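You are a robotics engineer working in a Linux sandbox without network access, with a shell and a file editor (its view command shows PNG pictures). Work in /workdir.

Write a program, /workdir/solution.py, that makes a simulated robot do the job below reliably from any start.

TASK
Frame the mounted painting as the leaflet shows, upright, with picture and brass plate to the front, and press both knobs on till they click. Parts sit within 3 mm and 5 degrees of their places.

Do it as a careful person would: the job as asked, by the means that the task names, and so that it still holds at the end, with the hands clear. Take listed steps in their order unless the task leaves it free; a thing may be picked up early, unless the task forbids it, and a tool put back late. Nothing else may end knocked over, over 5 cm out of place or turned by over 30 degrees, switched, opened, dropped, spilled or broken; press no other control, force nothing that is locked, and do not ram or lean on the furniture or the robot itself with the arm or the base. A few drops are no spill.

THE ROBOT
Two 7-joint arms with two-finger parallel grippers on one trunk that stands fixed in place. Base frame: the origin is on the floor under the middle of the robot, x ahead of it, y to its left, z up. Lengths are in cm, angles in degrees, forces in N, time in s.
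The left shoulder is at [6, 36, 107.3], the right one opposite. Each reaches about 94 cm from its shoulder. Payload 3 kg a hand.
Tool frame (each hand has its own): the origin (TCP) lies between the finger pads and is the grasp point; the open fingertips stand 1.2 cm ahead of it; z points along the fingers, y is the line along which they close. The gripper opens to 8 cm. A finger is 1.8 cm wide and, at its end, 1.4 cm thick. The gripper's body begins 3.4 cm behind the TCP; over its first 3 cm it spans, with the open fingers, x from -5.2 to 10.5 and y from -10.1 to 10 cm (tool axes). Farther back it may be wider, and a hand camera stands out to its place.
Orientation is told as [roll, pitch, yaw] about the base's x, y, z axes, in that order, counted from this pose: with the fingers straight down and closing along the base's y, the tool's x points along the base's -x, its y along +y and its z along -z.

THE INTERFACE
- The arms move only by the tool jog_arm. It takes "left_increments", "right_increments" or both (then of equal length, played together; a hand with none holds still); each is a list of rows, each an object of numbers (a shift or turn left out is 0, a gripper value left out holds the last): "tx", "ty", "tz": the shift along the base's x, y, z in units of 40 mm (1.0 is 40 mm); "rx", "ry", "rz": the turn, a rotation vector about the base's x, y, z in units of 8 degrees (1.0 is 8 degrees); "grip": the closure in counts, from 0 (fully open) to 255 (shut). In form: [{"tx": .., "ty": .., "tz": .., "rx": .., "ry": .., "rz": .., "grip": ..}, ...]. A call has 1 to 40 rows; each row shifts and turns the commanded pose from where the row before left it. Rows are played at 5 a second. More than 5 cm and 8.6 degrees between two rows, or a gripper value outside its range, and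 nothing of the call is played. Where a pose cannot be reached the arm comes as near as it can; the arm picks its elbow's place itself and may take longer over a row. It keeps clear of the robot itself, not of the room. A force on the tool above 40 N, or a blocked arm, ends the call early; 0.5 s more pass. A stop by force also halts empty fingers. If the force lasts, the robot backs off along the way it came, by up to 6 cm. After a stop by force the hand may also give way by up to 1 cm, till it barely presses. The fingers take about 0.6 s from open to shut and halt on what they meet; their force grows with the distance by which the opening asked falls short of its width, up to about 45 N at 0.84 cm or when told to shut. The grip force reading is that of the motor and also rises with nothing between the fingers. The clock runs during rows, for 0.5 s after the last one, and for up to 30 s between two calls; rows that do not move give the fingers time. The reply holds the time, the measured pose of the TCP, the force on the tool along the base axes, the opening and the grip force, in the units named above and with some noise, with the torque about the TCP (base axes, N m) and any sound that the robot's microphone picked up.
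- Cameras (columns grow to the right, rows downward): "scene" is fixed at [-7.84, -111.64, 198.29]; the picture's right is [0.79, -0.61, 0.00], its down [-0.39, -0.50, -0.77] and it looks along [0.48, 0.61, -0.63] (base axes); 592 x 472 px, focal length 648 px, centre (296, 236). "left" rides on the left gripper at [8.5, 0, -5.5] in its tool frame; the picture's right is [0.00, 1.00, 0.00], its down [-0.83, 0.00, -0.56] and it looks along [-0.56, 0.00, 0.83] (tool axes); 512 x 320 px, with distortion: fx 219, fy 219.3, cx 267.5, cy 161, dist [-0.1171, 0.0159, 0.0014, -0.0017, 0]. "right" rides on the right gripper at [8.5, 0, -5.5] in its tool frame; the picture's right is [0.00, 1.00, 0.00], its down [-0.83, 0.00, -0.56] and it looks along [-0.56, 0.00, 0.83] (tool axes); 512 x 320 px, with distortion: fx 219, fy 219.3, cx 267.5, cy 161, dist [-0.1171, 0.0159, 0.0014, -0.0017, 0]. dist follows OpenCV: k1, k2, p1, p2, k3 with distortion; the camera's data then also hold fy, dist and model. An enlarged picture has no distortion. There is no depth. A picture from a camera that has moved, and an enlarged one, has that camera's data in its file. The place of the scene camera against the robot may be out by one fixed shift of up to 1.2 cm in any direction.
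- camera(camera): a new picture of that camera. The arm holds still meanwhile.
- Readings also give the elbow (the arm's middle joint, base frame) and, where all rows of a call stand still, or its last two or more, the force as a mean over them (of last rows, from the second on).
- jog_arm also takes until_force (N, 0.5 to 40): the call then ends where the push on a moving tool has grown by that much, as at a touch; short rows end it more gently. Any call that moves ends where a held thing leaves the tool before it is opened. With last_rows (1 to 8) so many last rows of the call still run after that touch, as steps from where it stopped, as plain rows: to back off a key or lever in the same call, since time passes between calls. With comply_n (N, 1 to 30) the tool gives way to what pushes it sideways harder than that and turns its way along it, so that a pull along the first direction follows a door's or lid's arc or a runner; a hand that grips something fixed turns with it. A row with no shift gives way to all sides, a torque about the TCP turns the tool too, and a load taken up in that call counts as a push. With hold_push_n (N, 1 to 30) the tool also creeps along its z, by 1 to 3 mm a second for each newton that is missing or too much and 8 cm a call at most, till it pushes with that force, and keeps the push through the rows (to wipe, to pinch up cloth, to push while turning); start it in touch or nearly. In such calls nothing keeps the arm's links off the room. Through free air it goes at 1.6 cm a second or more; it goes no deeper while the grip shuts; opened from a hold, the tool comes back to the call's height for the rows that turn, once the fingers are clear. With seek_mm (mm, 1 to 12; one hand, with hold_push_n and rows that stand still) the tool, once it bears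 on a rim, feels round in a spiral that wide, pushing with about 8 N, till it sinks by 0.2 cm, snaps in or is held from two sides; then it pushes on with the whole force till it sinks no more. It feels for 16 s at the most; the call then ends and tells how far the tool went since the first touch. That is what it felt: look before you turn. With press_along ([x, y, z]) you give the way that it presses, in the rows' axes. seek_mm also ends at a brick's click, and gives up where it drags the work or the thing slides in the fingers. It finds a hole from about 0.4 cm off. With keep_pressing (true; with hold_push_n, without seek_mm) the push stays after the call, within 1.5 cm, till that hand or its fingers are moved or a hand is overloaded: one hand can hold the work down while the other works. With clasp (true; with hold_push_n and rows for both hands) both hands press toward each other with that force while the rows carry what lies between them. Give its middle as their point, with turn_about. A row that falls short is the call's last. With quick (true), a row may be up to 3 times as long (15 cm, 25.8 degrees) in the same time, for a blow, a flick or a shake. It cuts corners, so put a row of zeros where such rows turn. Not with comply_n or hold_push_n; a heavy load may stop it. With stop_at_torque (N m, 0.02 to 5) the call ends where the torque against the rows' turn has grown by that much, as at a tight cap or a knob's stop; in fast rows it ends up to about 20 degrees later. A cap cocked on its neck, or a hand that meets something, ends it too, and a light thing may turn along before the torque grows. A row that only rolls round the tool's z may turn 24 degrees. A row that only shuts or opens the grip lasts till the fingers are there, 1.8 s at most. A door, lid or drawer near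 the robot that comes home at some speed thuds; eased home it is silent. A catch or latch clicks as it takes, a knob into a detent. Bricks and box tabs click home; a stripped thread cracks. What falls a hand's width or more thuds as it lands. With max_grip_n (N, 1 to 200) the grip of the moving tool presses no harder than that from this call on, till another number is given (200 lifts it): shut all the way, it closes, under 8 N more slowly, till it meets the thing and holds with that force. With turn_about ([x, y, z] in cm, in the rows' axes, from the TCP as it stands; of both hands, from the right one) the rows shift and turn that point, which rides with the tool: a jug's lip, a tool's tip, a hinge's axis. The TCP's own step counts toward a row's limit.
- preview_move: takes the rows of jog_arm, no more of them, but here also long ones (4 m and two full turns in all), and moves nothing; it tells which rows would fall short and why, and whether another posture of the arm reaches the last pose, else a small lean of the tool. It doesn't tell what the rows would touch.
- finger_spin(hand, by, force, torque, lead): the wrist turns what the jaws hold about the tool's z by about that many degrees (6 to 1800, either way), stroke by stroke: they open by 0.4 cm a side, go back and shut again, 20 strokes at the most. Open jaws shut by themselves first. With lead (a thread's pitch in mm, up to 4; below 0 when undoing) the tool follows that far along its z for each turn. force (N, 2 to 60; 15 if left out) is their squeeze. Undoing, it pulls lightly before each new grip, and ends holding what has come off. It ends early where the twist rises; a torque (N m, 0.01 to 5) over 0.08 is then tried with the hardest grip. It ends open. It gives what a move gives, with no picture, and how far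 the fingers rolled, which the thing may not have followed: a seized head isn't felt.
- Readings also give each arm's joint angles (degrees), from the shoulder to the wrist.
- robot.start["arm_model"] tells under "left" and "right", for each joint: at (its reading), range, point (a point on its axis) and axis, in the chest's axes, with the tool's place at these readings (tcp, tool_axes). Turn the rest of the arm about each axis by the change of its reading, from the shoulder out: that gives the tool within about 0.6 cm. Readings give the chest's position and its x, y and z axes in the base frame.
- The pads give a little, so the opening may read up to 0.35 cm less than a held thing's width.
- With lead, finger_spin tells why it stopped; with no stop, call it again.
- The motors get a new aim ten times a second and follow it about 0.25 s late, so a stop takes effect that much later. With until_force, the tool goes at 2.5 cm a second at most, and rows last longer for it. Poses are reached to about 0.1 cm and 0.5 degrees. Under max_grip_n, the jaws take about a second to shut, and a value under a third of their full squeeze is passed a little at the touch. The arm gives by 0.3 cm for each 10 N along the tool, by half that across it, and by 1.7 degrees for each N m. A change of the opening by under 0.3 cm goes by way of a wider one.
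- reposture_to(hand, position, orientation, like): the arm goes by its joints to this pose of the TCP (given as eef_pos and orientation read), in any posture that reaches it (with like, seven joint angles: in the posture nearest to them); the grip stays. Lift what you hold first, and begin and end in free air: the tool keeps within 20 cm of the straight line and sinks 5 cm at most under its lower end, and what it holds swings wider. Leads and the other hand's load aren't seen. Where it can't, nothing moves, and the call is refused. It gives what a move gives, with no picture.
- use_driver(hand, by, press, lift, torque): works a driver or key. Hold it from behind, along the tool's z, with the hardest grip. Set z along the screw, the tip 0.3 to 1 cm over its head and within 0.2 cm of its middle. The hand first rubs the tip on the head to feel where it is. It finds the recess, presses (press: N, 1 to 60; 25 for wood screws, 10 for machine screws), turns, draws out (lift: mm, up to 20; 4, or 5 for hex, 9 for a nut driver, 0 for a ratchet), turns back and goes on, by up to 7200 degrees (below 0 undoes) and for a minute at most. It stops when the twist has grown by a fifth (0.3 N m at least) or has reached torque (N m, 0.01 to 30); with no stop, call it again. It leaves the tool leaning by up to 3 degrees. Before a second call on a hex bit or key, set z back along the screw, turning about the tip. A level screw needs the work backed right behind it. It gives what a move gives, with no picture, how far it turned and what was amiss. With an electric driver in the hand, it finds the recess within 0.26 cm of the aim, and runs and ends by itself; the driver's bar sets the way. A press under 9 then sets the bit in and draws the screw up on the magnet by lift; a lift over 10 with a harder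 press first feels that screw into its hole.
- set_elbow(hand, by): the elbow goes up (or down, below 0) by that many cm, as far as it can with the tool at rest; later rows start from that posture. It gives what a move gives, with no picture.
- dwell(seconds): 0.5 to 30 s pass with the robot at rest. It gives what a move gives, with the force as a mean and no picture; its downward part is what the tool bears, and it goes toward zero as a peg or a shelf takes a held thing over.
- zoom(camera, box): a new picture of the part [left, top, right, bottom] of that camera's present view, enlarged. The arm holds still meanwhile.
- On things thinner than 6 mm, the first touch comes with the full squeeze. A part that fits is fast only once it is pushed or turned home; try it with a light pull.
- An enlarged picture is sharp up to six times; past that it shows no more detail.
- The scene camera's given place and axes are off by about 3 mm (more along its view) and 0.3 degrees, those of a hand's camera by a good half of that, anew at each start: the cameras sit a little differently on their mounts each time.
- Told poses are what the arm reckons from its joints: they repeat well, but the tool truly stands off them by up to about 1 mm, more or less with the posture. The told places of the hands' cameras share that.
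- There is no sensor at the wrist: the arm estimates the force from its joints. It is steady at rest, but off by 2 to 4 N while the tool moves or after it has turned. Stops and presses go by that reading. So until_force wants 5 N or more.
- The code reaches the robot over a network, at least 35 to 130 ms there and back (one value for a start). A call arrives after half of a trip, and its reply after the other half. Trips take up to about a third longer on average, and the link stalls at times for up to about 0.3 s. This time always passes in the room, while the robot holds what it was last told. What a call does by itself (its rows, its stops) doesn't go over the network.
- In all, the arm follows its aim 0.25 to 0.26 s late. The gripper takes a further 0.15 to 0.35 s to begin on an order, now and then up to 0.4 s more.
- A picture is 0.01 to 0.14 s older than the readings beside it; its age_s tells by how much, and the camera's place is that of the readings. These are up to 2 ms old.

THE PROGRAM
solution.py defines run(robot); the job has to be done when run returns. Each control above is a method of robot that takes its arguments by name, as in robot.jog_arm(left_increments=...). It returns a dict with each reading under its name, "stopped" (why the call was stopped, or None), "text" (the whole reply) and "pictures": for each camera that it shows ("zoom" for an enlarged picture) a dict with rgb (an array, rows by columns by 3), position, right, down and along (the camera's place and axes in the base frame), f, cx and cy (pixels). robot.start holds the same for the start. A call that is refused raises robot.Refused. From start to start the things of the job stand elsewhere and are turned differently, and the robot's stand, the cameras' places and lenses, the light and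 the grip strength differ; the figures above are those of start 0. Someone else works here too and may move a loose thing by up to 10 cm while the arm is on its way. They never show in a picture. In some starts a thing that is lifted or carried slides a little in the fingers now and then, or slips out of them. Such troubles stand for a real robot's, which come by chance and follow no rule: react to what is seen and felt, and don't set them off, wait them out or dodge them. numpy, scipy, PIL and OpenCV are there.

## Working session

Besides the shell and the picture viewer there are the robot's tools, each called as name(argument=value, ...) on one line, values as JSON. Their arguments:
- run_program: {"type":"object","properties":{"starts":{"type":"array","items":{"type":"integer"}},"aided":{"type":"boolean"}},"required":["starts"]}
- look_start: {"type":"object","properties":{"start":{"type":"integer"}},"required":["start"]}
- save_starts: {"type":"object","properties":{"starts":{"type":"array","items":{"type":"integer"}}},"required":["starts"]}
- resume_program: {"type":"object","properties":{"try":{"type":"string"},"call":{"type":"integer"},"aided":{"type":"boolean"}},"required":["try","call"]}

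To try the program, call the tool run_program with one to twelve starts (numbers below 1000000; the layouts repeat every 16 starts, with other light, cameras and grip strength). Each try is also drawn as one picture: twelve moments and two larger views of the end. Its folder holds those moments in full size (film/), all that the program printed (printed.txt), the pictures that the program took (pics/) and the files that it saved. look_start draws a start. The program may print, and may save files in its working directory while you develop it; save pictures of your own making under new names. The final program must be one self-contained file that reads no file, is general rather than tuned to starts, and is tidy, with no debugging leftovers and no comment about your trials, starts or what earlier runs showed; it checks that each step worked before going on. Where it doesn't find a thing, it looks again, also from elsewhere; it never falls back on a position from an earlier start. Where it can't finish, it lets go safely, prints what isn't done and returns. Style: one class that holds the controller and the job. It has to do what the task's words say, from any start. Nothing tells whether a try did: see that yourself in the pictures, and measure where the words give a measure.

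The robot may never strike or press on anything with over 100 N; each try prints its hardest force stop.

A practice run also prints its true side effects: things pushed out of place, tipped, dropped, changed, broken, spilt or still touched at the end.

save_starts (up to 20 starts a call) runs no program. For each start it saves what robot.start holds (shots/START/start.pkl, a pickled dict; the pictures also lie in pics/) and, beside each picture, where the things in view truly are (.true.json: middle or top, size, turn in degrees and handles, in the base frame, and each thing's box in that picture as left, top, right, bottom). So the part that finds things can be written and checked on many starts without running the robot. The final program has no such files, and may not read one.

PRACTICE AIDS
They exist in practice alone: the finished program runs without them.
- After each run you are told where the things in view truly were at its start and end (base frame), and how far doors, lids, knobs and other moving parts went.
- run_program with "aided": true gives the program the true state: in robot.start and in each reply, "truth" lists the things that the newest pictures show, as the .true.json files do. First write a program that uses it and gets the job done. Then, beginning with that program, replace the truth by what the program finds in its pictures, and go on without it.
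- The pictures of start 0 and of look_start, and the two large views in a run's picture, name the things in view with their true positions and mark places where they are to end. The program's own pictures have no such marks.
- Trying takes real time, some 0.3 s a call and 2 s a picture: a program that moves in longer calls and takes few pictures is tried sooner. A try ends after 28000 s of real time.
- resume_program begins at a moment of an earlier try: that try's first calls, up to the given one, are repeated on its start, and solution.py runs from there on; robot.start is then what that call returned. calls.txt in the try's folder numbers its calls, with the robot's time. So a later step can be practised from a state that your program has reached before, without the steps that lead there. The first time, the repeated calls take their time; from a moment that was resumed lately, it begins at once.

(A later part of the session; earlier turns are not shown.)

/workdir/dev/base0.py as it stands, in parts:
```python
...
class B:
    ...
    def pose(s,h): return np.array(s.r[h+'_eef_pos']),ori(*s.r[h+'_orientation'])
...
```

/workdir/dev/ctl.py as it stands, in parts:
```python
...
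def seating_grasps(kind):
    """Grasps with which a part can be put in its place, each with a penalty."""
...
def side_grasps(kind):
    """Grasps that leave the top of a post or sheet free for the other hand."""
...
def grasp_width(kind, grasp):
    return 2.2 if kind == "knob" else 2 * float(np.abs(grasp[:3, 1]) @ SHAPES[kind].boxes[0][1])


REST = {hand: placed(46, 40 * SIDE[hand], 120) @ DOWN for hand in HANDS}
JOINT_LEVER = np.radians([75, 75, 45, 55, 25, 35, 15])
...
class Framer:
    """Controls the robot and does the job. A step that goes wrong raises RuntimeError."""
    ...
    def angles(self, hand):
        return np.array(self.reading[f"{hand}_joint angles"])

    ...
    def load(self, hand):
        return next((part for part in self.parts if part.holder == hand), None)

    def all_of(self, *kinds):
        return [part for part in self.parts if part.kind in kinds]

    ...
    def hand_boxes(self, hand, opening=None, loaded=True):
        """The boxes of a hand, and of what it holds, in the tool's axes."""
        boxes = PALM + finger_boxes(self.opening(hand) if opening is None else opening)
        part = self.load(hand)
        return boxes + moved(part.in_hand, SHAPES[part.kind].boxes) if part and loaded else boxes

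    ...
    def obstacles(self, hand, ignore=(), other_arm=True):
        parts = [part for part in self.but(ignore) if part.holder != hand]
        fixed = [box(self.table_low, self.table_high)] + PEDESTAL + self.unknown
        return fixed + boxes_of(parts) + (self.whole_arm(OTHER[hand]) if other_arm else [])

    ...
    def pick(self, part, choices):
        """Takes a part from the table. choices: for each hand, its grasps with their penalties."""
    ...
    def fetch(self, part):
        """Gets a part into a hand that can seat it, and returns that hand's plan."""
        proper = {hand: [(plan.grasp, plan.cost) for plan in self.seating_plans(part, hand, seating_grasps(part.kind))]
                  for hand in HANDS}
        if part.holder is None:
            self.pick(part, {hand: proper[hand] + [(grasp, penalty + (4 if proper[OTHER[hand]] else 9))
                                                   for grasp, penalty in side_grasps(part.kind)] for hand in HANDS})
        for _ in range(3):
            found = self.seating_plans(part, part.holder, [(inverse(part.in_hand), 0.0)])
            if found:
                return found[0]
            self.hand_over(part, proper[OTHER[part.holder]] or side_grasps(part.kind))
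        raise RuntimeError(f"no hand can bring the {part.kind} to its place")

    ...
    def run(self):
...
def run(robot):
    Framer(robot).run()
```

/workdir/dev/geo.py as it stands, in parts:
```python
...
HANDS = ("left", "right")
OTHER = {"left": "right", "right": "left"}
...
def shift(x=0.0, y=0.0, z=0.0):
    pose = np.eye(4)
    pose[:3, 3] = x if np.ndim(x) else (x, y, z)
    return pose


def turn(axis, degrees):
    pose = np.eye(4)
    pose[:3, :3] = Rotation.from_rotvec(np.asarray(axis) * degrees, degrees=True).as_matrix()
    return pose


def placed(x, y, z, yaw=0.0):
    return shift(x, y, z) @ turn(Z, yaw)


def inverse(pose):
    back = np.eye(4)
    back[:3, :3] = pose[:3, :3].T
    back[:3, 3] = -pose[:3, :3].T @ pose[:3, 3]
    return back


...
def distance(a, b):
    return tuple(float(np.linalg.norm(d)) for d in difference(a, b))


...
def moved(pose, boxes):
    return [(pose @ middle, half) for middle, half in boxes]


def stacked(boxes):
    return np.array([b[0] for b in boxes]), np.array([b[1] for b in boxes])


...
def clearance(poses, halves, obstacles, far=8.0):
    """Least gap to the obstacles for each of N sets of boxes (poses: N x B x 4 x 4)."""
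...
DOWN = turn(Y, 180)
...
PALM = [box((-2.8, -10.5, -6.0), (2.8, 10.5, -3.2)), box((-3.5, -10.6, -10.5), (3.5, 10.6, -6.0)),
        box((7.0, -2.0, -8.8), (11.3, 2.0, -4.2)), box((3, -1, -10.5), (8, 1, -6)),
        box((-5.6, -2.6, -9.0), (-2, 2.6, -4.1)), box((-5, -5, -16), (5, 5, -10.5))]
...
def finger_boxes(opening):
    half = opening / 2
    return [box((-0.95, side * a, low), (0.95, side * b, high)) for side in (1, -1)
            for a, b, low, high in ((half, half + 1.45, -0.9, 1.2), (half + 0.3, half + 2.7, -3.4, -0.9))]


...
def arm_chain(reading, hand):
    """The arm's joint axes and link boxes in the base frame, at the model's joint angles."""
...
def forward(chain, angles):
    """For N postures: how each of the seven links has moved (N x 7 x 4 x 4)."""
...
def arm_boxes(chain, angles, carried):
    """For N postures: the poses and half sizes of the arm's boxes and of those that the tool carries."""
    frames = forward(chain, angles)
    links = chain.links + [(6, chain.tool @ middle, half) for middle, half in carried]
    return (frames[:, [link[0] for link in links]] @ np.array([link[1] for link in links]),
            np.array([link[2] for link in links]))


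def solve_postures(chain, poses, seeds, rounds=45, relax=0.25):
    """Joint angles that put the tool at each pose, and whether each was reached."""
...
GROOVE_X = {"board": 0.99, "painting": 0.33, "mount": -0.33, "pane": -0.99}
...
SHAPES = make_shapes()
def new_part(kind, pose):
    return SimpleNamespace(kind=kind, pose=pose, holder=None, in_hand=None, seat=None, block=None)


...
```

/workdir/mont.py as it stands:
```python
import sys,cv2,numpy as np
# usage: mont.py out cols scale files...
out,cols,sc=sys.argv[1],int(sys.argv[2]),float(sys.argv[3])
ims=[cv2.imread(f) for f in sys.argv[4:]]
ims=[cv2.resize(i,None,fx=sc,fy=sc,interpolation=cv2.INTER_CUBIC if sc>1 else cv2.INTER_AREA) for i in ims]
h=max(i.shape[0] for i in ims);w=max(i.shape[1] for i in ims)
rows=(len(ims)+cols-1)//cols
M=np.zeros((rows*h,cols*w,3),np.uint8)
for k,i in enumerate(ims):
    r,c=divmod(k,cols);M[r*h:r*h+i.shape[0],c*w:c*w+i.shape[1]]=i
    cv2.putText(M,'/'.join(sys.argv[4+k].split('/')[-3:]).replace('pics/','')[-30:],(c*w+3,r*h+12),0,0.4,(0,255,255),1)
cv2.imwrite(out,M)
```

```bash
cd /workdir; cat runs/009_start9/printed.txt | head -70; ls runs/009_start9 runs/009_start9/*/ | head -80
```

```text
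[13 16s] [('plinth', array([ 77.6, -15.4,  76.2])), ('post', array([67.3 ,  1.02, 76.6 ])), ('post', array([ 75. , -29.8,  76.6])), ('pane', array([ 70.4, -48.6,  84.5])), ('mount', array([69. , 19.4, 84.5])), ('painting', array([ 83.3, -44. ,  84.5])), ('board', array([87.5,  7.1, 84.5])), ('rail', array([ 59.9, -22.8,  75.7])), ('knob', array([ 65.5, -11.2,  76.1])), ('knob', array([ 65.8, -23.3,  76.1])), ('block', array([68.9, 19.4, 76.3])), ('block', array([87.4,  7.1, 76.3])), ('block', array([ 70.6, -48.5,  76.3])), ('block', array([ 83.2, -43.9,  76.3]))]
[13 16s] === park post [67.3   1.02 76.6 ]
[18 24s]   fit m0018_001_post [('post', 0.98, 88, array([ 0.05, -0.12,  0.07, -0.01, -0.08,  0.44]))] 
[20 27s]     jog right {'until_force': 9} [66.7, 1.07, 77.2] F [-0.2, 0.1, 0.6] w 4.21 []
[21 28s] hold right post at [ 0.5  -0.    8.59] z [-1.  0. -0.] w 2.16 tool [66.7   1.04 77.19] q [28. 52.  4. 85. -5. 43. 41.]
[27 40s]     jog right {'until_force': 6} [63.83, -61.72, 77.2] F [1.6, 0.2, 1.2] w 2.16 ['stopped in row 6 (right hand): the force on the tool changed by as much as was asked; the commanded pose now l']
[30 42s]   fit m0030_002_post [('post', 0.99, 90, array([ 0.05,  0.05,  0.1 , -0.06, -0.04,  0.07]))] 
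[30 42s] parked [ 64.06 -62.19  76.71]
[30 42s] === park rail [ 59.9 -22.8  75.7]
[35 49s]   fit m0035_003_rail [('rail', 0.48, 116, array([ 0.05,  0.32,  0.  ,  0.  ,  0.  , -0.86]))] 
[37 52s]     jog right {'until_force': 9} [58.45, -20.96, 76.42] F [-0.8, 1.3, 2.3] w 5.56 []
[38 54s] hold right rail at [-0.   -0.01  1.44] z [-0. -0. -1.] w 3.51 tool [ 58.48 -20.99  76.44] q [  9.  32.   6. 126.  -9.  22. -69.]
[42 59s]     jog right {'until_force': 6} [59.98, -31.9, 76.42] F [1.4, 0.2, 3.7] w 3.51 []
[45 62s]   fit m0045_004_rail [('rail', 0.62, 105, array([ 0.11, -0.05, -0.05, -0.06, -0.  ,  0.03]))] 
[45 62s] parked [ 59.86 -30.54  75.65]
[45 62s] === park knob [ 65.5 -11.2  76.1]
[48 64s]   fit m0048_005_knob [('knob', 0.64, 42, array([-0.02, -0.07,  0.03, -0.  ,  0.  ,  0.24]))] 
[50 67s]     jog right {'until_force': 9} [65.46, -11.31, 76.51] F [0.3, 0.6, 0.0] w 4.21 []
[51 69s] hold right knob at [ 0.   -0.05  1.52] z [ 0.01 -0.   -1.  ] w 2.0 tool [ 65.47 -11.32  76.54] q [ 19.  43.   4. 104.  -5.  33. -72.]
[57 81s]     jog right {'until_force': 6} [57.92, -46.0, 76.54] F [0.1, 0.3, 0.3] w 2.0 ['stopped in row 6 (right hand): the force on the tool changed by as much as was asked; the commanded pose now l']
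[60 84s]   fit m0060_006_knob [('knob', 0.62, 42, array([-0.05, -0.  ,  0.01, -0.  , -0.  , -0.36]))] 
[60 84s] parked [ 57.95 -46.    76.11]
[65 91s]   fit m0065_007_plinth [('plinth', 0.92, 143, array([ 0.  , -0.11,  0.09, -0.02,  0.01,  0.06]))] 
[67 95s]     jog right {'until_force': 6} [77.61, -15.41, 78.6] F [0.5, 1.2, 0.6] w 7.99 ['stopped in row 7 (right hand): the force on the tool changed by as much as was asked; the commanded pose now l']
[68 97s]     jog right {'hold_push_n': 12} [77.65, -15.39, 78.6] F [-4.5, -0.8, 12.5] w 7.99 []
[69 102s]     jog right {'hold_push_n': 12} [64.54, -6.04, 78.61] F [7.5, -2.6, 12.1] w 7.99 []
[71 104s]   fit m0071_008_plinth [('plinth', 0.9, 144, array([-0.1 , -0.09,  0.1 ,  0.  ,  0.01,  0.09]))] 
[93 135s]   fit m0093_009_plinth [('plinth', 0.98, 1321, array([-0.01,  0.04, -0.21, -0.03, -0.01, -0.12]))] {'left': array([ 0.09, -0.06, -0.13,  0.01, -0.01,  0.03,  0.2 ]), 'right': array([ 0.13, -0.11,  0.13, -0.01, -0.27,  0.02,  0.08])}
[93 135s] STATE 93 cpu 8
[93 135s] === install post
[96 139s]   fit m0096_010_post [('post', 0.98, 85, array([ 0.01, -0.06, -0.02,  0.  , -0.02, -0.14]))] 
[98 142s]     jog right {'until_force': 9} [74.48, -29.85, 77.03] F [0.3, 0.6, -0.3] w 4.21 []
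[99 144s] hold right post at [ 0.46 -0.    8.47] z [-1.  0. -0.] w 2.16 tool [ 74.48 -29.85  77.04] q [  -5.   49.   11.   92.  -13.   40. -166.]
[100 146s] Traceback (most recent call last):
  File "solution.py", line 1311, in run
    try: d.run()
         ~~~~~^^
  File "solution.py", line 1222, in run
    self.install(part)
    ~~~~~~~~~~~~^^^^^^
  File "solution.py", line 1295, in install
    s.save(f'{s.n}'); s.log('=== install',part.kind); Framer.install(s,part)
                                                      ~~~~~~~~~~~~~~^^^^^^^^
  File "solution.py", line 1178, in install
    plan = self.fetch(part)
  File "solution.py", line 1153, in fetch
    self.hand_over(part, proper[OTHER[part.holder]] or side_grasps(part.kind))
    ~~~~~~~~~~~~~~^^^^^^^^^^^^^^^^^^^^^^^^^^^^^^^^^^^^^^^^^^^^^^^^^^^^^^^^^^^^
  File "solution.py", line 952, in hand_over
    self.meet(part, grasps, middle, is_post)
    ~~~~~~~~~^^^^^^^^^^^^^^^^^^^^^^^^^^^^^^^
  File "solution.py", line 1019, in meet
    raise RuntimeError(f"the hands find no way to pass the {part.kind}")
RuntimeError: the hands find no way to pass the post

runs/009_start9:
calls.txt
film
film.png
m0018_001_post.jpg
m0018_001_post.pkl
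m0030_002_post.jpg
m0030_002_post.pkl
m0035_003_rail.jpg
m0035_003_rail.pkl
m0045_004_rail.jpg
m0045_004_rail.pkl
m0048_005_knob.jpg
m0048_005_knob.pkl
m0060_006_knob.jpg
m0060_006_knob.pkl
m0065_007_plinth.jpg
m0065_007_plinth.pkl
m0071_008_plinth.jpg
m0071_008_plinth.pkl
m0093_009_plinth.jpg
m0093_009_plinth.pkl
m0096_010_post.jpg
m0096_010_post.pkl
pics
printed.txt
solution.py
state_93.pkl
survey_13.pkl

runs/009_start9/film/:
00_0s.png
01_11s.png
02_23s.png
03_37s.png
04_49s.png
05_62s.png
06_79s.png
07_91s.png
08_102s.png
09_116s.png
10_131s.png
11_146s.png

runs/009_start9/pics/:
000_left.json
000_left.png
000_right.json
000_right.png
000_scene.json
000_scene.png
003_zoom.json
003_zoom.png
006_zoom.json
006_zoom.png
009_zoom.json
009_zoom.png
012_zoom.json
012_zoom.png
014_zoom.json
014_zoom.png
022_zoom.json
022_zoom.png
037_zoom.json
037_zoom.png
043_zoom.json
043_zoom.png
055_zoom.json
055_zoom.png
058_zoom.json
058_zoom.png
073_zoom.json
073_zoom.png
080_zoom.json
080_zoom.png
088_zoom.json
088_zoom.png
096_zoom.json
096_zoom.png
100_zoom.json
```

View /workdir/runs/009_start9/film.png

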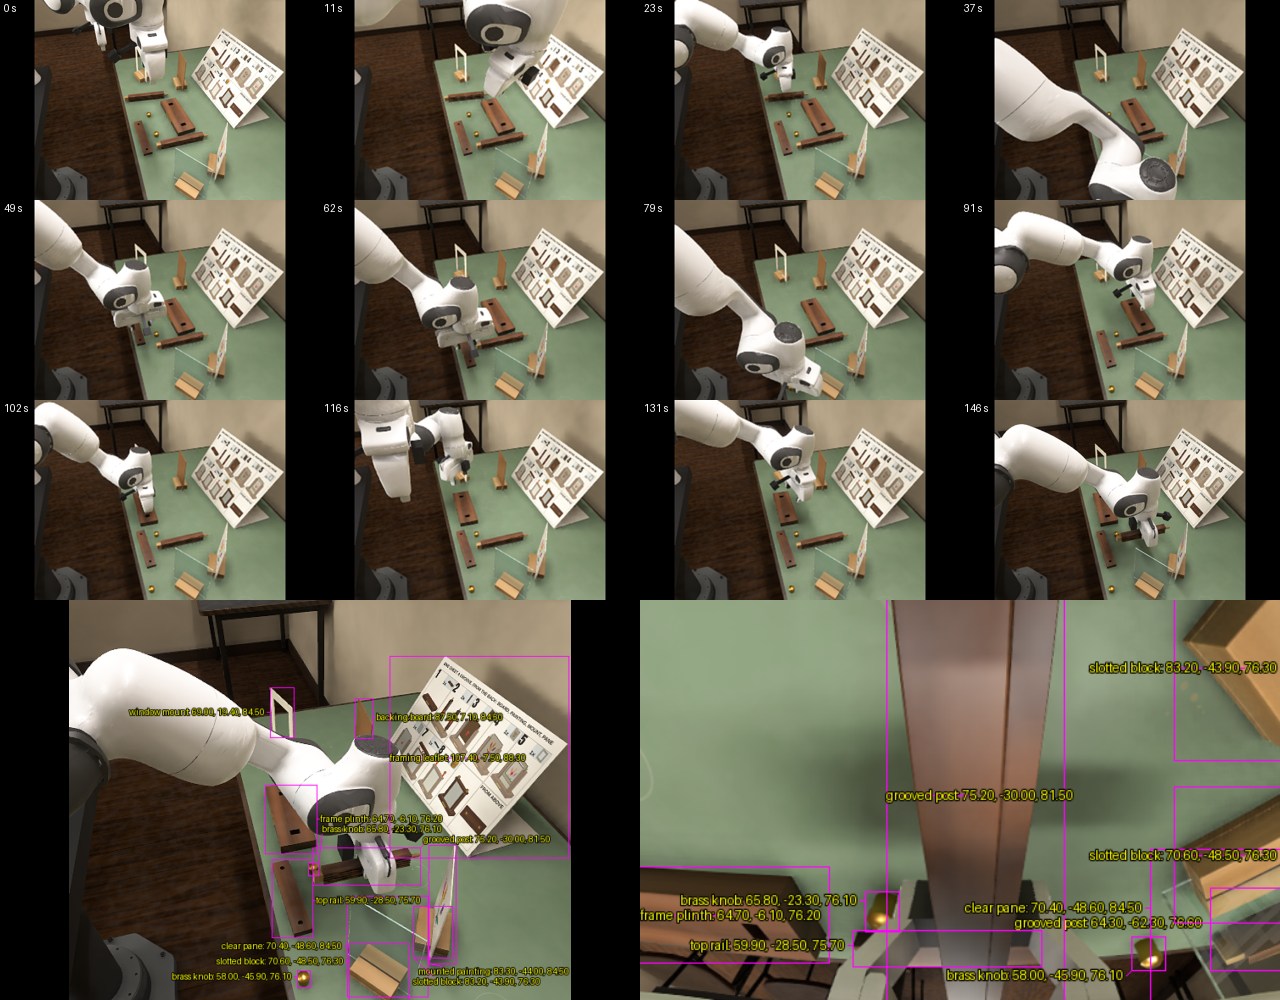

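```bash
cd /workdir/runs/009_start9 && python3 ../../mont.py /tmp/a.png 3 1 m0018*.jpg m0035*.jpg m0045*.jpg m0048*.jpg m0060*.jpg m0065*.jpg m0071*.jpg m0096*.jpg m0030*.jpg
```

```text
(no output)
```

View /tmp/a.png

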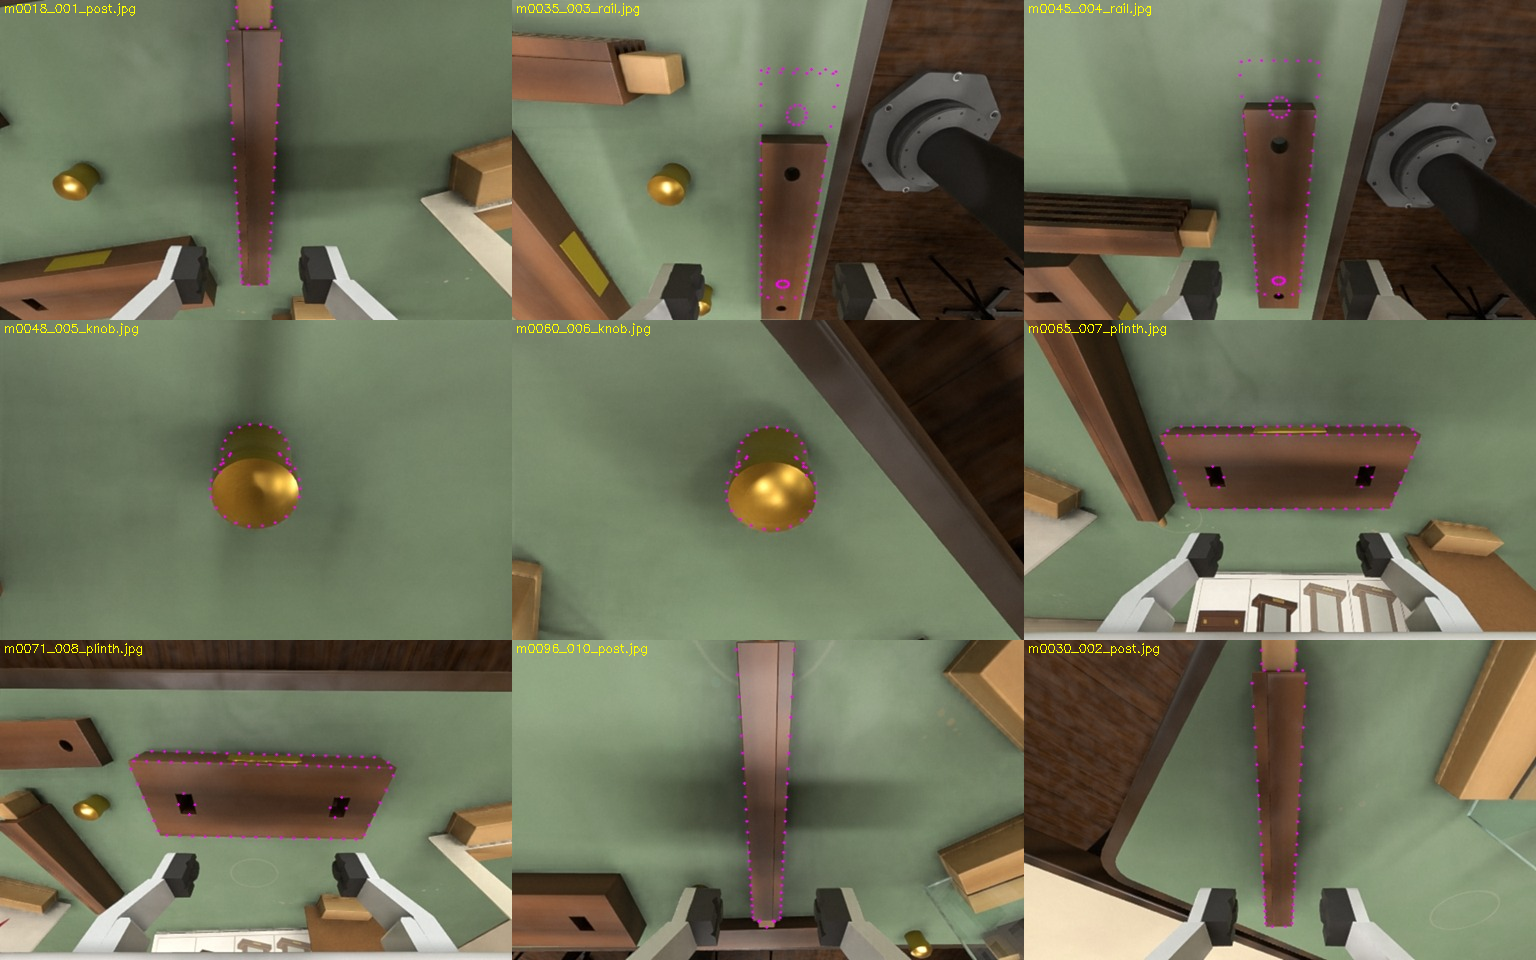

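```bash
cd /workdir && python3 - <<'E'
import pickle,json
s=pickle.load(open('shots/9/start.pkl','rb'))
print(s.keys()); print({k:v for k,v in s.items() if k not in('pictures','text','arm_model')})
print(json.load(open('shots/9/pics/000_scene.true.json')) )
E
cat > dev/fake.py <<'E'
import sys,pickle,json,time,traceback,importlib.util,warnings
warnings.filterwarnings('ignore')
import numpy as np
np.set_printoptions(precision=2, suppress=True, linewidth=200)
src=open('/workdir/dev/geo.py').read()+open('/workdir/dev/ctl.py').read()
open('/tmp/sol_fake.py','w').write(src)
sys.path.insert(0,'/tmp')
from sol_fake import *
import sol_fake as S
TN={'frame plinth':'plinth','grooved post':'post','clear pane':'pane','window mount':'mount','mounted painting':'painting','backing board':'board','top rail':'rail','brass knob':'knob','slotted block':'block','framing leaflet':'leaflet'}
def truth(k):
    T={}
    for c in('scene','left','right'):
        d=json.load(open(f'/workdir/shots/{k}/pics/000_{c}.true.json'))
        for t in (d if isinstance(d,list) else d['things']):
            T[(TN.get(t['name']),)+tuple(t['centre'])]=t
    return T
def part_of(kind,c,yaw):
    P=placed(*c,yaw+90)
    P=P@{'plinth':shift(0,0,1.2),'post':turn(Y,90)@turn(Z,180)@shift(0,0,-9.2),'rail':shift(0,0,-.7),'knob':shift(0,0,-1.1),'block':shift(0,0,-1.3),'leaflet':shift(-7,0,-13.3)@turn(Y,25)}.get(kind,shift(0,0,-8.9))
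    return new_part(kind,P)
E
python3 - <<'E'
import sys; sys.path.insert(0,'/workdir/dev')
from fake import *
from collections import Counter
for k in range(16): print(k,dict(Counter(t[0] for t in truth(k))))
E
```

```text
dict_keys(['stopped', 'text', 'time', 'left_eef_pos', 'left_orientation', 'left_force', 'left_ft_torque', 'left_grip_width', 'left_finger_force', 'left_joint angles', 'left_elbow', 'right_eef_pos', 'right_orientation', 'right_force', 'right_ft_torque', 'right_grip_width', 'right_finger_force', 'right_joint angles', 'right_elbow', 'chest position', 'chest axes', 'pictures', 'arm_model'])
{'stopped': None, 'time': 0.0, 'left_eef_pos': [50.96, 12.59, 102.66], 'left_orientation': [0.0, 0.0, 0.0], 'left_force': [0.0, 0.0, 0.0], 'left_ft_torque': [0.0, 0.0, 0.0], 'left_grip_width': 7.99, 'left_finger_force': 0.0, 'left_joint angles': [21.1, -4.0, 6.3, 130.2, 0.5, 53.8, 27.1], 'left_elbow': [11.18, 32.99, 139.42], 'right_eef_pos': [62.86, -27.13, 111.1], 'right_orientation': [0.0, 0.0, 0.0], 'right_force': [0.0, 0.0, 0.0], 'right_ft_torque': [0.0, 0.0, 0.0], 'right_grip_width': 7.99, 'right_finger_force': 0.1, 'right_joint angles': [5.4, 3.3, 3.6, 108.5, -0.2, 68.2, 9.0], 'right_elbow': [15.9, -34.61, 138.39], 'chest position': [0.0, -0.01, 107.3], 'chest axes': [[1.0, 0.0, 0.0], [0.0, 1.0, 0.0], [0.0, 0.0, 1.0]]}
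{'time_s': 0.0, 'things': [{'name': 'frame plinth', 'centre': [77.6, -15.4, 76.2], 'size': [21.0, 8.0, 2.4], 'yaw': -85.0, 'tilt': 0, 'foot_top_z': [75.0, 77.4], 'box': [297, 230, 380, 322]}, {'name': 'grooved post', 'centre': [67.5, 1.0, 76.6], 'size': [2.2, 3.2, 22.0], 'yaw': -97.0, 'tilt': 90, 'foot_top_z': [75.0, 78.2], 'box': [212, 214, 316, 241]}, {'name': 'grooved post', 'centre': [75.2, -29.8, 76.6], 'size': [2.2, 3.2, 22.0], 'yaw': -91.0, 'tilt': 90, 'foot_top_z': [75.0, 78.2], 'box': [287, 310, 409, 353]}, {'name': 'clear pane', 'centre': [70.4, -48.6, 84.5], 'size': [12.7, 0.2, 17.8], 'yaw': -53.0, 'tilt': 1, 'foot_top_z': [75.6, 93.4], 'box': [328, 349, 423, 468]}, {'name': 'window mount', 'centre': [69.0, 19.4, 84.5], 'size': [12.7, 0.2, 17.8], 'yaw': -75.0, 'tilt': 1, 'foot_top_z': [75.6, 93.4], 'box': [237, 110, 266, 195]}, {'name': 'mounted painting', 'centre': [83.3, -44.0, 84.5], 'size': [12.7, 0.2, 17.8], 'yaw': -122.0, 'tilt': 1, 'foot_top_z': [75.6, 93.4], 'box': [424, 289, 456, 429]}, {'name': 'backing board', 'centre': [87.5, 7.1, 84.5], 'size': [12.7, 0.3, 17.8], 'yaw': -95.0, 'tilt': 1, 'foot_top_z': [75.6, 93.4], 'box': [336, 116, 358, 215]}, {'name': 'top rail', 'centre': [59.9, -22.8, 75.7], 'size': [17.6, 3.6, 1.4], 'yaw': -88.0, 'tilt': 0, 'foot_top_z': [75.0, 76.4], 'box': [234, 284, 279, 368]}, {'name': 'brass knob', 'centre': [65.5, -11.2, 76.1], 'size': [2.2, 2.2, 2.2], 'yaw': -83.0, 'tilt': 0, 'foot_top_z': [75.0, 77.2], 'box': [264, 264, 275, 278]}, {'name': 'brass knob', 'centre': [65.8, -23.3, 76.1], 'size': [2.2, 2.2, 2.2], 'yaw': -106.0, 'tilt': 0, 'foot_top_z': [75.0, 77.2], 'box': [282, 310, 294, 325]}, {'name': 'slotted block', 'centre': [68.9, 19.4, 76.3], 'size': [8.0, 6.0, 2.6], 'yaw': -75.0, 'tilt': 0, 'foot_top_z': [75.0, 77.6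], 'box': [234, 164, 270, 196]}, {'name': 'slotted block', 'centre': [70.6, -48.5, 76.3], 'size': [8.0, 6.0, 2.6], 'yaw': -53.0, 'tilt': 0, 'foot_top_z': [75.0, 77.6], 'box': [330, 405, 400, 472]}, {'name': 'slotted block', 'centre': [83.2, -43.9, 76.3], 'size': [8.0, 6.0, 2.6], 'yaw': -122.0, 'tilt': 0, 'foot_top_z': [75.0, 77.6], 'box': [406, 361, 452, 422]}]}
0 {'plinth': 1, 'post': 2, 'pane': 1, 'mount': 1, 'painting': 1, 'board': 1, 'rail': 1, 'knob': 2, 'block': 4}
1 {'plinth': 1, 'post': 2, 'pane': 1, 'mount': 1, 'painting': 1, 'board': 1, 'rail': 1, 'knob': 2, 'block': 2}
2 {'plinth': 1, 'post': 2, 'pane': 1, 'mount': 1, 'painting': 1, 'board': 1, 'rail': 1, 'knob': 2, 'block': 2}
3 {'plinth': 1, 'post': 2, 'pane': 1, 'mount': 1, 'painting': 1, 'board': 1, 'rail': 1, 'knob': 2, 'block': 2}
4 {'plinth': 1, 'post': 2, 'pane': 1, 'mount': 1, 'painting': 1, 'board': 1, 'rail': 1, 'knob': 2, 'block': 2}
5 {'plinth': 1, 'post': 2, 'pane': 1, 'mount': 1, 'painting': 1, 'board': 1, 'rail': 1, 'knob': 2, 'block': 4}
6 {'plinth': 1, 'post': 2, 'pane': 1, 'mount': 1, 'painting': 1, 'board': 1, 'rail': 1, 'knob': 2, 'block': 4}
7 {'plinth': 1, 'post': 2, 'pane': 1, 'mount': 1, 'painting': 1, 'board': 1, 'rail': 1, 'knob': 2, 'block': 3}
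8 {'plinth': 1, 'post': 2, 'pane': 1, 'mount': 1, 'painting': 1, 'board': 1, 'rail': 1, 'knob': 2, 'block': 4}
9 {'plinth': 1, 'post': 2, 'pane': 1, 'mount': 1, 'painting': 1, 'board': 1, 'rail': 1, 'knob': 2, 'block': 3}
10 {'plinth': 1, 'post': 2, 'pane': 1, 'mount': 1, 'painting': 1, 'board': 1, 'rail': 1, 'knob': 2, 'block': 1}
11 {'plinth': 1, 'post': 2, 'pane': 1, 'mount': 1, 'painting': 1, 'board': 1, 'rail': 1, 'knob': 2, 'block': 3}
12 {'plinth': 1, 'post': 2, 'pane': 1, 'mount': 1, 'painting': 1, 'board': 1, 'rail': 1, 'knob': 2, 'block': 3}
13 {'plinth': 1, 'post': 2, 'pane': 1, 'mount': 1, 'painting': 1, 'board': 1, 'rail': 1, 'knob': 2, 'block': 2}
14 {'plinth': 1, 'post': 2, 'pane': 1, 'mount': 1, 'painting': 1, 'board': 1, 'rail': 1, 'knob': 2, 'block': 3}
15 {'plinth': 1, 'post': 2, 'pane': 1, 'mount': 1, 'painting': 1, 'board': 1, 'rail': 1, 'knob': 2, 'block': 3}
```

```bash
cd /workdir && cat >> dev/fake.py <<'E'
class Refused(Exception): pass
class FakeRobot:
    Refused=Refused
    def __init__(s,k):
        s.start=pickle.load(open(f'/workdir/shots/{k}/start.pkl','rb'))
        s.chain={h:arm_chain(s.start,h) for h in HANDS}
        s.q={h:np.array(s.start[h+'_joint angles']) for h in HANDS}; s.w={h:8.0 for h in HANDS}; s.n=0; s.next_width=0
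    def tool(s,h): return forward(s.chain[h],s.q[h])[0,6]@s.chain[h].tool
    def reply(s,stopped=None):
        s.n+=1
        r={'stopped':stopped,'text':'','time':s.n}
        for h in HANDS:
            T=s.tool(h); r[h+'_eef_pos']=T[:3,3].tolist(); r[h+'_orientation']=Rotation.from_matrix((T@inverse(DOWN))[:3,:3]).as_euler('xyz',degrees=True).tolist()
            r[h+'_joint angles']=s.q[h].tolist(); r[h+'_grip_width']=s.w[h]; r[h+'_force']=[0,0,0]; r[h+'_ft_torque']=[0,0,0]
        return r
    def reposture_to(s,hand,position,orientation,like):
        s.q[hand]=np.array(like); return s.reply()
    def dwell(s,seconds): return s.reply()
    def jog_arm(s,**a):
        for h in HANDS:
            if h+'_increments' not in a: continue
            T=s.tool(h); rows=a[h+'_increments']
            for i,r in enumerate(rows):
                p=T[:3,3]+4*np.array([r.get(k,0) for k in('tx','ty','tz')])
                T=turn(np.array([r.get(k,0) for k in('rx','ry','rz')]),8)@T; T[:3,3]=p
                if 'grip' in r: s.w[h]=max(8*(1-r['grip']/255),s.next_width if r['grip']==255 else 0)
                if i%3==2 or i==len(rows)-1:
                    q,ok=solve_postures(s.chain[h],T[None],[s.q[h]],6,0.0); s.q[h]=q[0]
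            if distance(s.tool(h),T)[0]>0.5: print('   !! jog short',h,distance(s.tool(h),T),s.q[h])
        return s.reply()
class FakeFramer(Framer):
    def photo(s,*a,**k): s.pics=getattr(s,'pics',0)+1; return None
    def measure(s,views,bodies,*a,**k): return [(1.0,100)]*len(bodies),{}
    def refind(s,*a,**k): pass
    def inspect_load(s,*a,**k): return 1.0,100
    def close_on(s,hand,part,grasp):
        s.robot.next_width=grasp_width(part.kind,grasp); return Framer.close_on(s,hand,part,grasp)
    def take_hold(s,hand,part,grasp):
        Framer.take_hold(s,hand,part,grasp); g=inverse(part.in_hand)
        if s.verbose: print('  hold',hand,part.kind,'at',g[:3,3],'z',g[:3,2],'tool',s.tool(hand)[:3,3],s.tool(hand)[:3,2],'q',s.angles(hand).round(),'cpu',round(time.process_time(),1))
    def survey(s):
        if s.parts: return
        for (kind,*c),t in truth(s.k).items():
            if kind and kind!='block': s.parts.append(part_of(kind,c,t['yaw']))
        for p in s.all_of(*GROOVE_X):
            p.block=new_part('block',p.pose@shift(0,0,-.6)); s.parts.append(p.block)
        s.parts.append(part_of('leaflet',(105,-10,88.3),-90))
def make(k,verbose=True):
    f=FakeFramer(FakeRobot(k)); f.k=k; f.verbose=verbose; return f
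if __name__=='__main__':
    for k in map(int,sys.argv[1:]):
        f=make(k,len(sys.argv)<4); t=time.process_time()
        try: f.run(); print(k,'OK',f.robot.n,'calls',f.pics,'pics',round(time.process_time()-t),'s')
        except RuntimeError as e: print(k,'FAIL',e,[x.name for x in traceback.extract_tb(e.__traceback__)][2:],round(time.process_time()-t),'s')
E
cd dev && time python3 fake.py 9
```

```text
  hold right post at [ 0.45 -0.    8.5 ] z [-1.  0. -0.] tool [66.81  1.09 77.05] [-0. -0. -1.] q [27. 53.  5. 84. -6. 43. 42.] cpu 1.0
  hold right rail at [-0.  -0.   1.5] z [ 0.  0. -1.] tool [ 59.9 -22.8  76.5] [ 0.  0. -1.] q [  8.  33.   5. 124.  -7.  23. -73.] cpu 2.9
  hold right knob at [-0.   -0.    1.55] z [ 0.  0. -1.] tool [ 65.5  -11.2   76.55] [-0.  0. -1.] q [ 19.  43.   4. 103.  -5.  34. -71.] cpu 3.3
  hold right post at [ 0.45 -0.    8.5 ] z [-1. -0. -0.] tool [ 74.5  -29.79  77.05] [-0. -0. -1.] q [  -4.   49.   10.   92.  -12.   40. -167.] cpu 5.3
9 FAIL the hands find no way to pass the post ['install', 'fetch', 'hand_over', 'meet'] 7 s
real	0m7.136s
user	0m7.223s
sys	0m0.100s
```

```bash
cd /workdir/dev && python3 - <<'E'
s=open('ctl.py').read()
s=s.replace('''REST = {hand''','''def leaving_room(kind, grasps, others):
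    """Those of the grasps beside which a second hand can take the part with one of the others."""
    def hand(grasp):
        return moved(grasp, PALM + finger_boxes(grasp_width(kind, grasp) + 2.5))

    second = np.array([stacked(hand(other))[0] for other, _ in others])
    halves = stacked(hand(others[0][0]))[1]
    return [(grasp, penalty) for grasp, penalty in grasps if clearance(second, halves, hand(grasp)).max() > 2.0]


REST = {hand''')
s=s.replace('''            self.pick(part, {hand: proper[hand] + [(grasp, penalty + (4 if proper[OTHER[hand]] else 9))
                                                   for grasp, penalty in side_grasps(part.kind)] for hand in HANDS})
''','''            passing = leaving_room(part.kind, side_grasps(part.kind), seating_grasps(part.kind))
            self.pick(part, {hand: proper[hand] + [(grasp, penalty + (4 if proper[OTHER[hand]] else 9))
                                                   for grasp, penalty in passing] for hand in HANDS})
''')
open('ctl.py','w').write(s)
E
time python3 fake.py 9
```

```text
  hold right post at [ 0.45 -0.    8.5 ] z [-1.  0. -0.] tool [66.81  1.09 77.05] [-0. -0. -1.] q [27. 53.  5. 84. -6. 43. 42.] cpu 1.0
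  hold right rail at [-0.  -0.   1.5] z [ 0.  0. -1.] tool [ 59.9 -22.8  76.5] [ 0.  0. -1.] q [  8.  33.   5. 124.  -7.  23. -73.] cpu 3.0
  hold right knob at [-0.   -0.    1.55] z [ 0.  0. -1.] tool [ 65.5  -11.2   76.55] [-0.  0. -1.] q [ 19.  43.   4. 103.  -5.  34. -71.] cpu 3.3
  hold right post at [ 0.45 -0.    8.5 ] z [-1. -0. -0.] tool [ 74.5  -29.79  77.05] [ 0. -0. -1.] q [ 8. 49. -3. 92.  4. 40.  4.] cpu 5.3
  hold left post at [-0.   0.  17.4] z [ 0.  0. -1.] tool [72.28 -8.94 99.41] [-0.06 -0.78 -0.62] q [19. 44. 11. 75. 53. 53.  5.] cpu 6.3
  hold right post at [ 0.45 -0.    8.5 ] z [-1.  0. -0.] tool [ 63.69 -61.61  77.05] [-0. -0. -1.] q [-19.  41.  -5. 107.   6.  32.  24.] cpu 8.1
  hold left post at [ 0.  -0.  17.4] z [-0.  0. -1.] tool [ 67.16  -1.63 106.18] [-0.08 -0.26 -0.96] q [  20.   30.   11.   79.   11.   68. -143.] cpu 9.6
  hold left board at [ 0.    4.95 12.  ] z [-0.   -0.87 -0.5 ] tool [87.93 12.03 87.6 ] [ 0.15 -0.85 -0.5 ] q [   2.   75.   14.   40.   53.   60. -102.] cpu 19.8
  hold right board at [ 0.  -0.  16.8] z [-0.  0. -1.] tool [69.7   2.99 98.4 ] [-0.13  0.6  -0.79] q [ 17.  38.  10.  83.  37.  57. -98.] cpu 20.8
  hold right painting at [ 0.   0.  16.8] z [ 0.  0. -1.] tool [ 83.3 -44.   92.4] [ 0.  0. -1.] q [ -5.  53.  -1.  59.   1.  68. -64.] cpu 22.5
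  hold left mount at [ 0.  -0.  16.8] z [-0. -0. -1.] tool [69.  19.4 92.4] [ 0. -0. -1.] q [ 11.  27.   4. 103.  -3.  50. -59.] cpu 23.4
  hold right pane at [ 0.   0.  16.8] z [-0.  0. -1.] tool [ 70.4 -48.6  92.4] [-0.  0. -1.] q [ -11.   28.   -0.  102.    0.   50. -138.] cpu 24.9
9 FAIL the left arm finds no free way ['install', 'fetch', 'pick', 'rest', 'travel', 'joint_path'] 31 s
real	0m31.776s
user	0m31.848s
sys	0m0.112s
```

```bash
cd /workdir/dev && export OMP_NUM_THREADS=1 OPENBLAS_NUM_THREADS=1; (python3 fake.py 0 1 2 3 4 5 6 7 > /tmp/f1.txt &  python3 fake.py 8 10 11 12 13 14 15 > /tmp/f2.txt; wait); cat /tmp/f1.txt /tmp/f2.txt
```

```text
0 FAIL the right arm finds no free way ['place_plinth', 'park', 'travel', 'joint_path'] 4 s
1 FAIL the right arm finds no free way ['install', 'look_at', 'travel', 'joint_path'] 20 s
2 FAIL the right arm finds no free way ['install', 'fetch', 'pick', 'rest', 'travel', 'joint_path'] 23 s
3 FAIL no hand can get at the post ['install', 'fetch', 'pick'] 8 s
4 FAIL the right arm finds no free way ['install', 'fetch', 'pick', 'travel', 'joint_path'] 13 s
5 FAIL the right arm finds no free way ['install', 'look_at', 'travel', 'joint_path'] 15 s
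6 FAIL the right arm finds no free way ['install', 'look_at', 'travel', 'joint_path'] 17 s
7 FAIL the right arm finds no free way ['install', 'fetch', 'hand_over', 'meet', 'travel', 'joint_path'] 15 s
8 FAIL the right arm finds no free way ['install', 'look_at', 'travel', 'joint_path'] 19 s
10 FAIL the right arm finds no free way ['install', 'look_at', 'travel', 'joint_path'] 14 s
11 FAIL the right arm finds no free way ['install', 'look_at', 'travel', 'joint_path'] 20 s
12 FAIL the right arm finds no free way ['install', 'look_at', 'travel', 'joint_path'] 17 s
13 FAIL the right arm finds no free way ['install', 'fetch', 'pick', 'rest', 'travel', 'joint_path'] 23 s
14 FAIL the right arm finds no free way ['place_plinth', 'park', 'travel', 'joint_path'] 4 s
15 FAIL the right arm finds no free way ['install', 'look_at', 'travel', 'joint_path'] 19 s
```

```bash
cd /workdir/dev && export OMP_NUM_THREADS=1 OPENBLAS_NUM_THREADS=1; cat > /tmp/d1.py <<'E'
import sys; sys.path.insert(0,'/workdir/dev')
from fake import *
class D(FakeFramer):
    def joint_path(s,hand,goal):
        try: return Framer.joint_path(s,hand,goal)
        except RuntimeError:
            ch=s.chain[hand]; ob=s.obstacles(hand); c=s.hand_boxes(hand)
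            names=['table','ped','shL','shR']+[p.kind for p in s.parts if p.holder!=hand for b in SHAPES[p.kind].boxes]+[f'arm{i}' for i in range(30)]
            for nm,q in(('start',s.angles(hand)),('goal',goal)):
                P,H=arm_boxes(ch,q,c)
                g=[(round(float(clearance(P[:,i:i+1],H[i:i+1],[o])[0]),2),i,names[j]) for i in range(len(H)) for j,o in enumerate(ob)]
                print(nm,q.round(),(forward(ch,q)[0,6]@ch.tool)[:3,3],sorted(g)[:4])
            line=np.linspace(s.angles(hand),goal,20); print(clearance(*arm_boxes(ch,line,c),ob))
            print('other',s.tool(OTHER[hand])[:3,3],s.angles(OTHER[hand]).round())
            raise
for k in map(int,sys.argv[1:]):
    f=D(FakeRobot(k)); f.k=k; f.verbose=False
    try: f.run()
    except RuntimeError as e: print(k,e)
E
(python3 /tmp/d1.py 0 4 5 > /tmp/f1.txt &  python3 /tmp/d1.py 14 7 2 > /tmp/f2.txt; wait); cat /tmp/f1.txt /tmp/f2.txt
```

```text
start [ 29.  61.  -2.  64. -10.  43.  42.] [78.41 -0.03 82.03] [(1.14, 6, 'mount'), (1.26, 5, 'mount'), (2.91, 0, 'shR'), (4.21, 15, 'board')]
goal [43. 61.  4. 65. -8. 39. 12.] [63.15 21.77 82.03] [(2.04, 0, 'shR'), (3.33, 15, 'mount'), (4.01, 6, 'mount'), (4.03, 5, 'mount')]
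[ 1.14  0.11 -0.99 -2.15 -2.17 -1.15 -0.33  0.1  -0.76 -0.9  -2.21 -3.72 -5.26 -5.99 -5.07 -3.95 -2.15 -0.33  1.5   2.04]
other [ 46.  40. 120.] [  0. -29.  -5. 128.  -2.  80.  -4.]
0 the right arm finds no free way
start [  23.   24.    9.   93.  -18.   65. -112.] [ 65.45  -5.17 102.23] [(3.71, 0, 'shR'), (8.0, 0, 'arm0'), (8.0, 0, 'arm1'), (8.0, 0, 'arm10')]
goal [ 36.  53.  14.  74. -14.  55. -36.] [57.99 17.5  83.55] [(1.77, 0, 'shR'), (4.27, 11, 'post'), (4.27, 13, 'post'), (5.01, 6, 'mount')]
[3.71 3.5  3.3  3.12 2.94 2.78 2.02 1.23 1.08 1.98 2.13 1.99 1.05 1.02 1.68 1.79 1.77 1.75 1.75 1.77]
other [ 46.  40. 120.] [  0. -29.  -5. 128.  -2.  80.  -4.]
4 the right arm finds no free way
start [  0. -29.  -5. 128.  -2.  80.  -4.] [ 46. -40. 120.] [(8.0, 0, 'arm0'), (8.0, 0, 'arm1'), (8.0, 0, 'arm10'), (8.0, 0, 'arm11')]
goal [ 33.  11.  14. 140. -92.  57.  36.] [48.91 -8.02 91.21] [(2.34, 5, 'arm5'), (3.21, 2, 'shR'), (3.85, 5, 'arm6'), (4.43, 6, 'arm6')]
[ 8.    8.    8.    8.    8.    8.    5.6   2.83  1.24  0.25 -1.53 -2.85 -3.73 -2.8  -2.98 -4.06 -3.31 -2.36  0.06  2.34]
other [ 64.  -12.9  99.6] [ 32.  45.  13.  63.  -9.  73. -46.]
5 the right arm finds no free way
start [ 34.  42.  -4. 100. -12.  26.  41.] [67.08 -0.7  82.03] [(1.24, 17, 'board'), (1.76, 5, 'mount'), (1.77, 6, 'mount'), (2.07, 0, 'shR')]
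goal [ 44.  59.   8.  66. -24.  47.  62.] [60.38 22.   82.03] [(1.97, 0, 'shR'), (3.38, 9, 'mount'), (3.77, 15, 'mount'), (5.0, 15, 'table')]
[ 1.24 -0.01 -0.44 -0.83 -1.18 -2.1  -3.43 -4.73 -6.01 -6.92 -5.7  -4.51 -3.35 -2.22 -1.12 -0.07  0.95  1.87  1.92  1.97]
other [ 46.  40. 120.] [  0. -29.  -5. 128.  -2.  80.  -4.]
14 the right arm finds no free way
start [ 38.  58.  14.  68. -14.  56. -37.] [58.   19.5  82.05] [(1.92, 0, 'shR'), (3.5, 6, 'mount'), (3.97, 5, 'mount'), (4.48, 4, 'mount')]
goal [  -3.   45.   10.   87.   48.   77. -148.] [ 68.98 -14.84  88.78] [(4.52, 16, 'table'), (4.63, 15, 'plinth'), (5.24, 16, 'plinth'), (5.59, 15, 'table')]
[ 1.92  1.11 -1.16 -3.32 -5.35 -3.39 -1.53  0.4   0.53  0.25  0.   -0.1  -0.07  0.21  0.79  1.1   1.6   2.48  3.49  4.52]
other [ 46.  40. 120.] [  0. -29.  -5. 128.  -2.  80.  -4.]
7 the right arm finds no free way
start [ 33.  11.  14. 140. -92.  57.  36.] [48.91 -8.02 91.21] [(2.34, 5, 'arm5'), (3.22, 2, 'shR'), (3.26, 5, 'arm6'), (4.43, 6, 'arm6')]
goal [  0. -29.  -5. 128.  -2.  80.  -4.] [ 46. -40. 120.] [(8.0, 0, 'arm0'), (8.0, 0, 'arm1'), (8.0, 0, 'arm10'), (8.0, 0, 'arm11')]
[ 2.34  0.06 -2.02 -3.82 -3.67 -3.37 -3.08 -3.72 -2.85 -1.41  0.29  1.25  3.15  5.91  8.    8.    8.    8.    8.    8.  ]
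other [ 64.  -12.9  98.9] [ 32.  45.  13.  64.  -9.  72. -46.]
2 the right arm finds no free way
```

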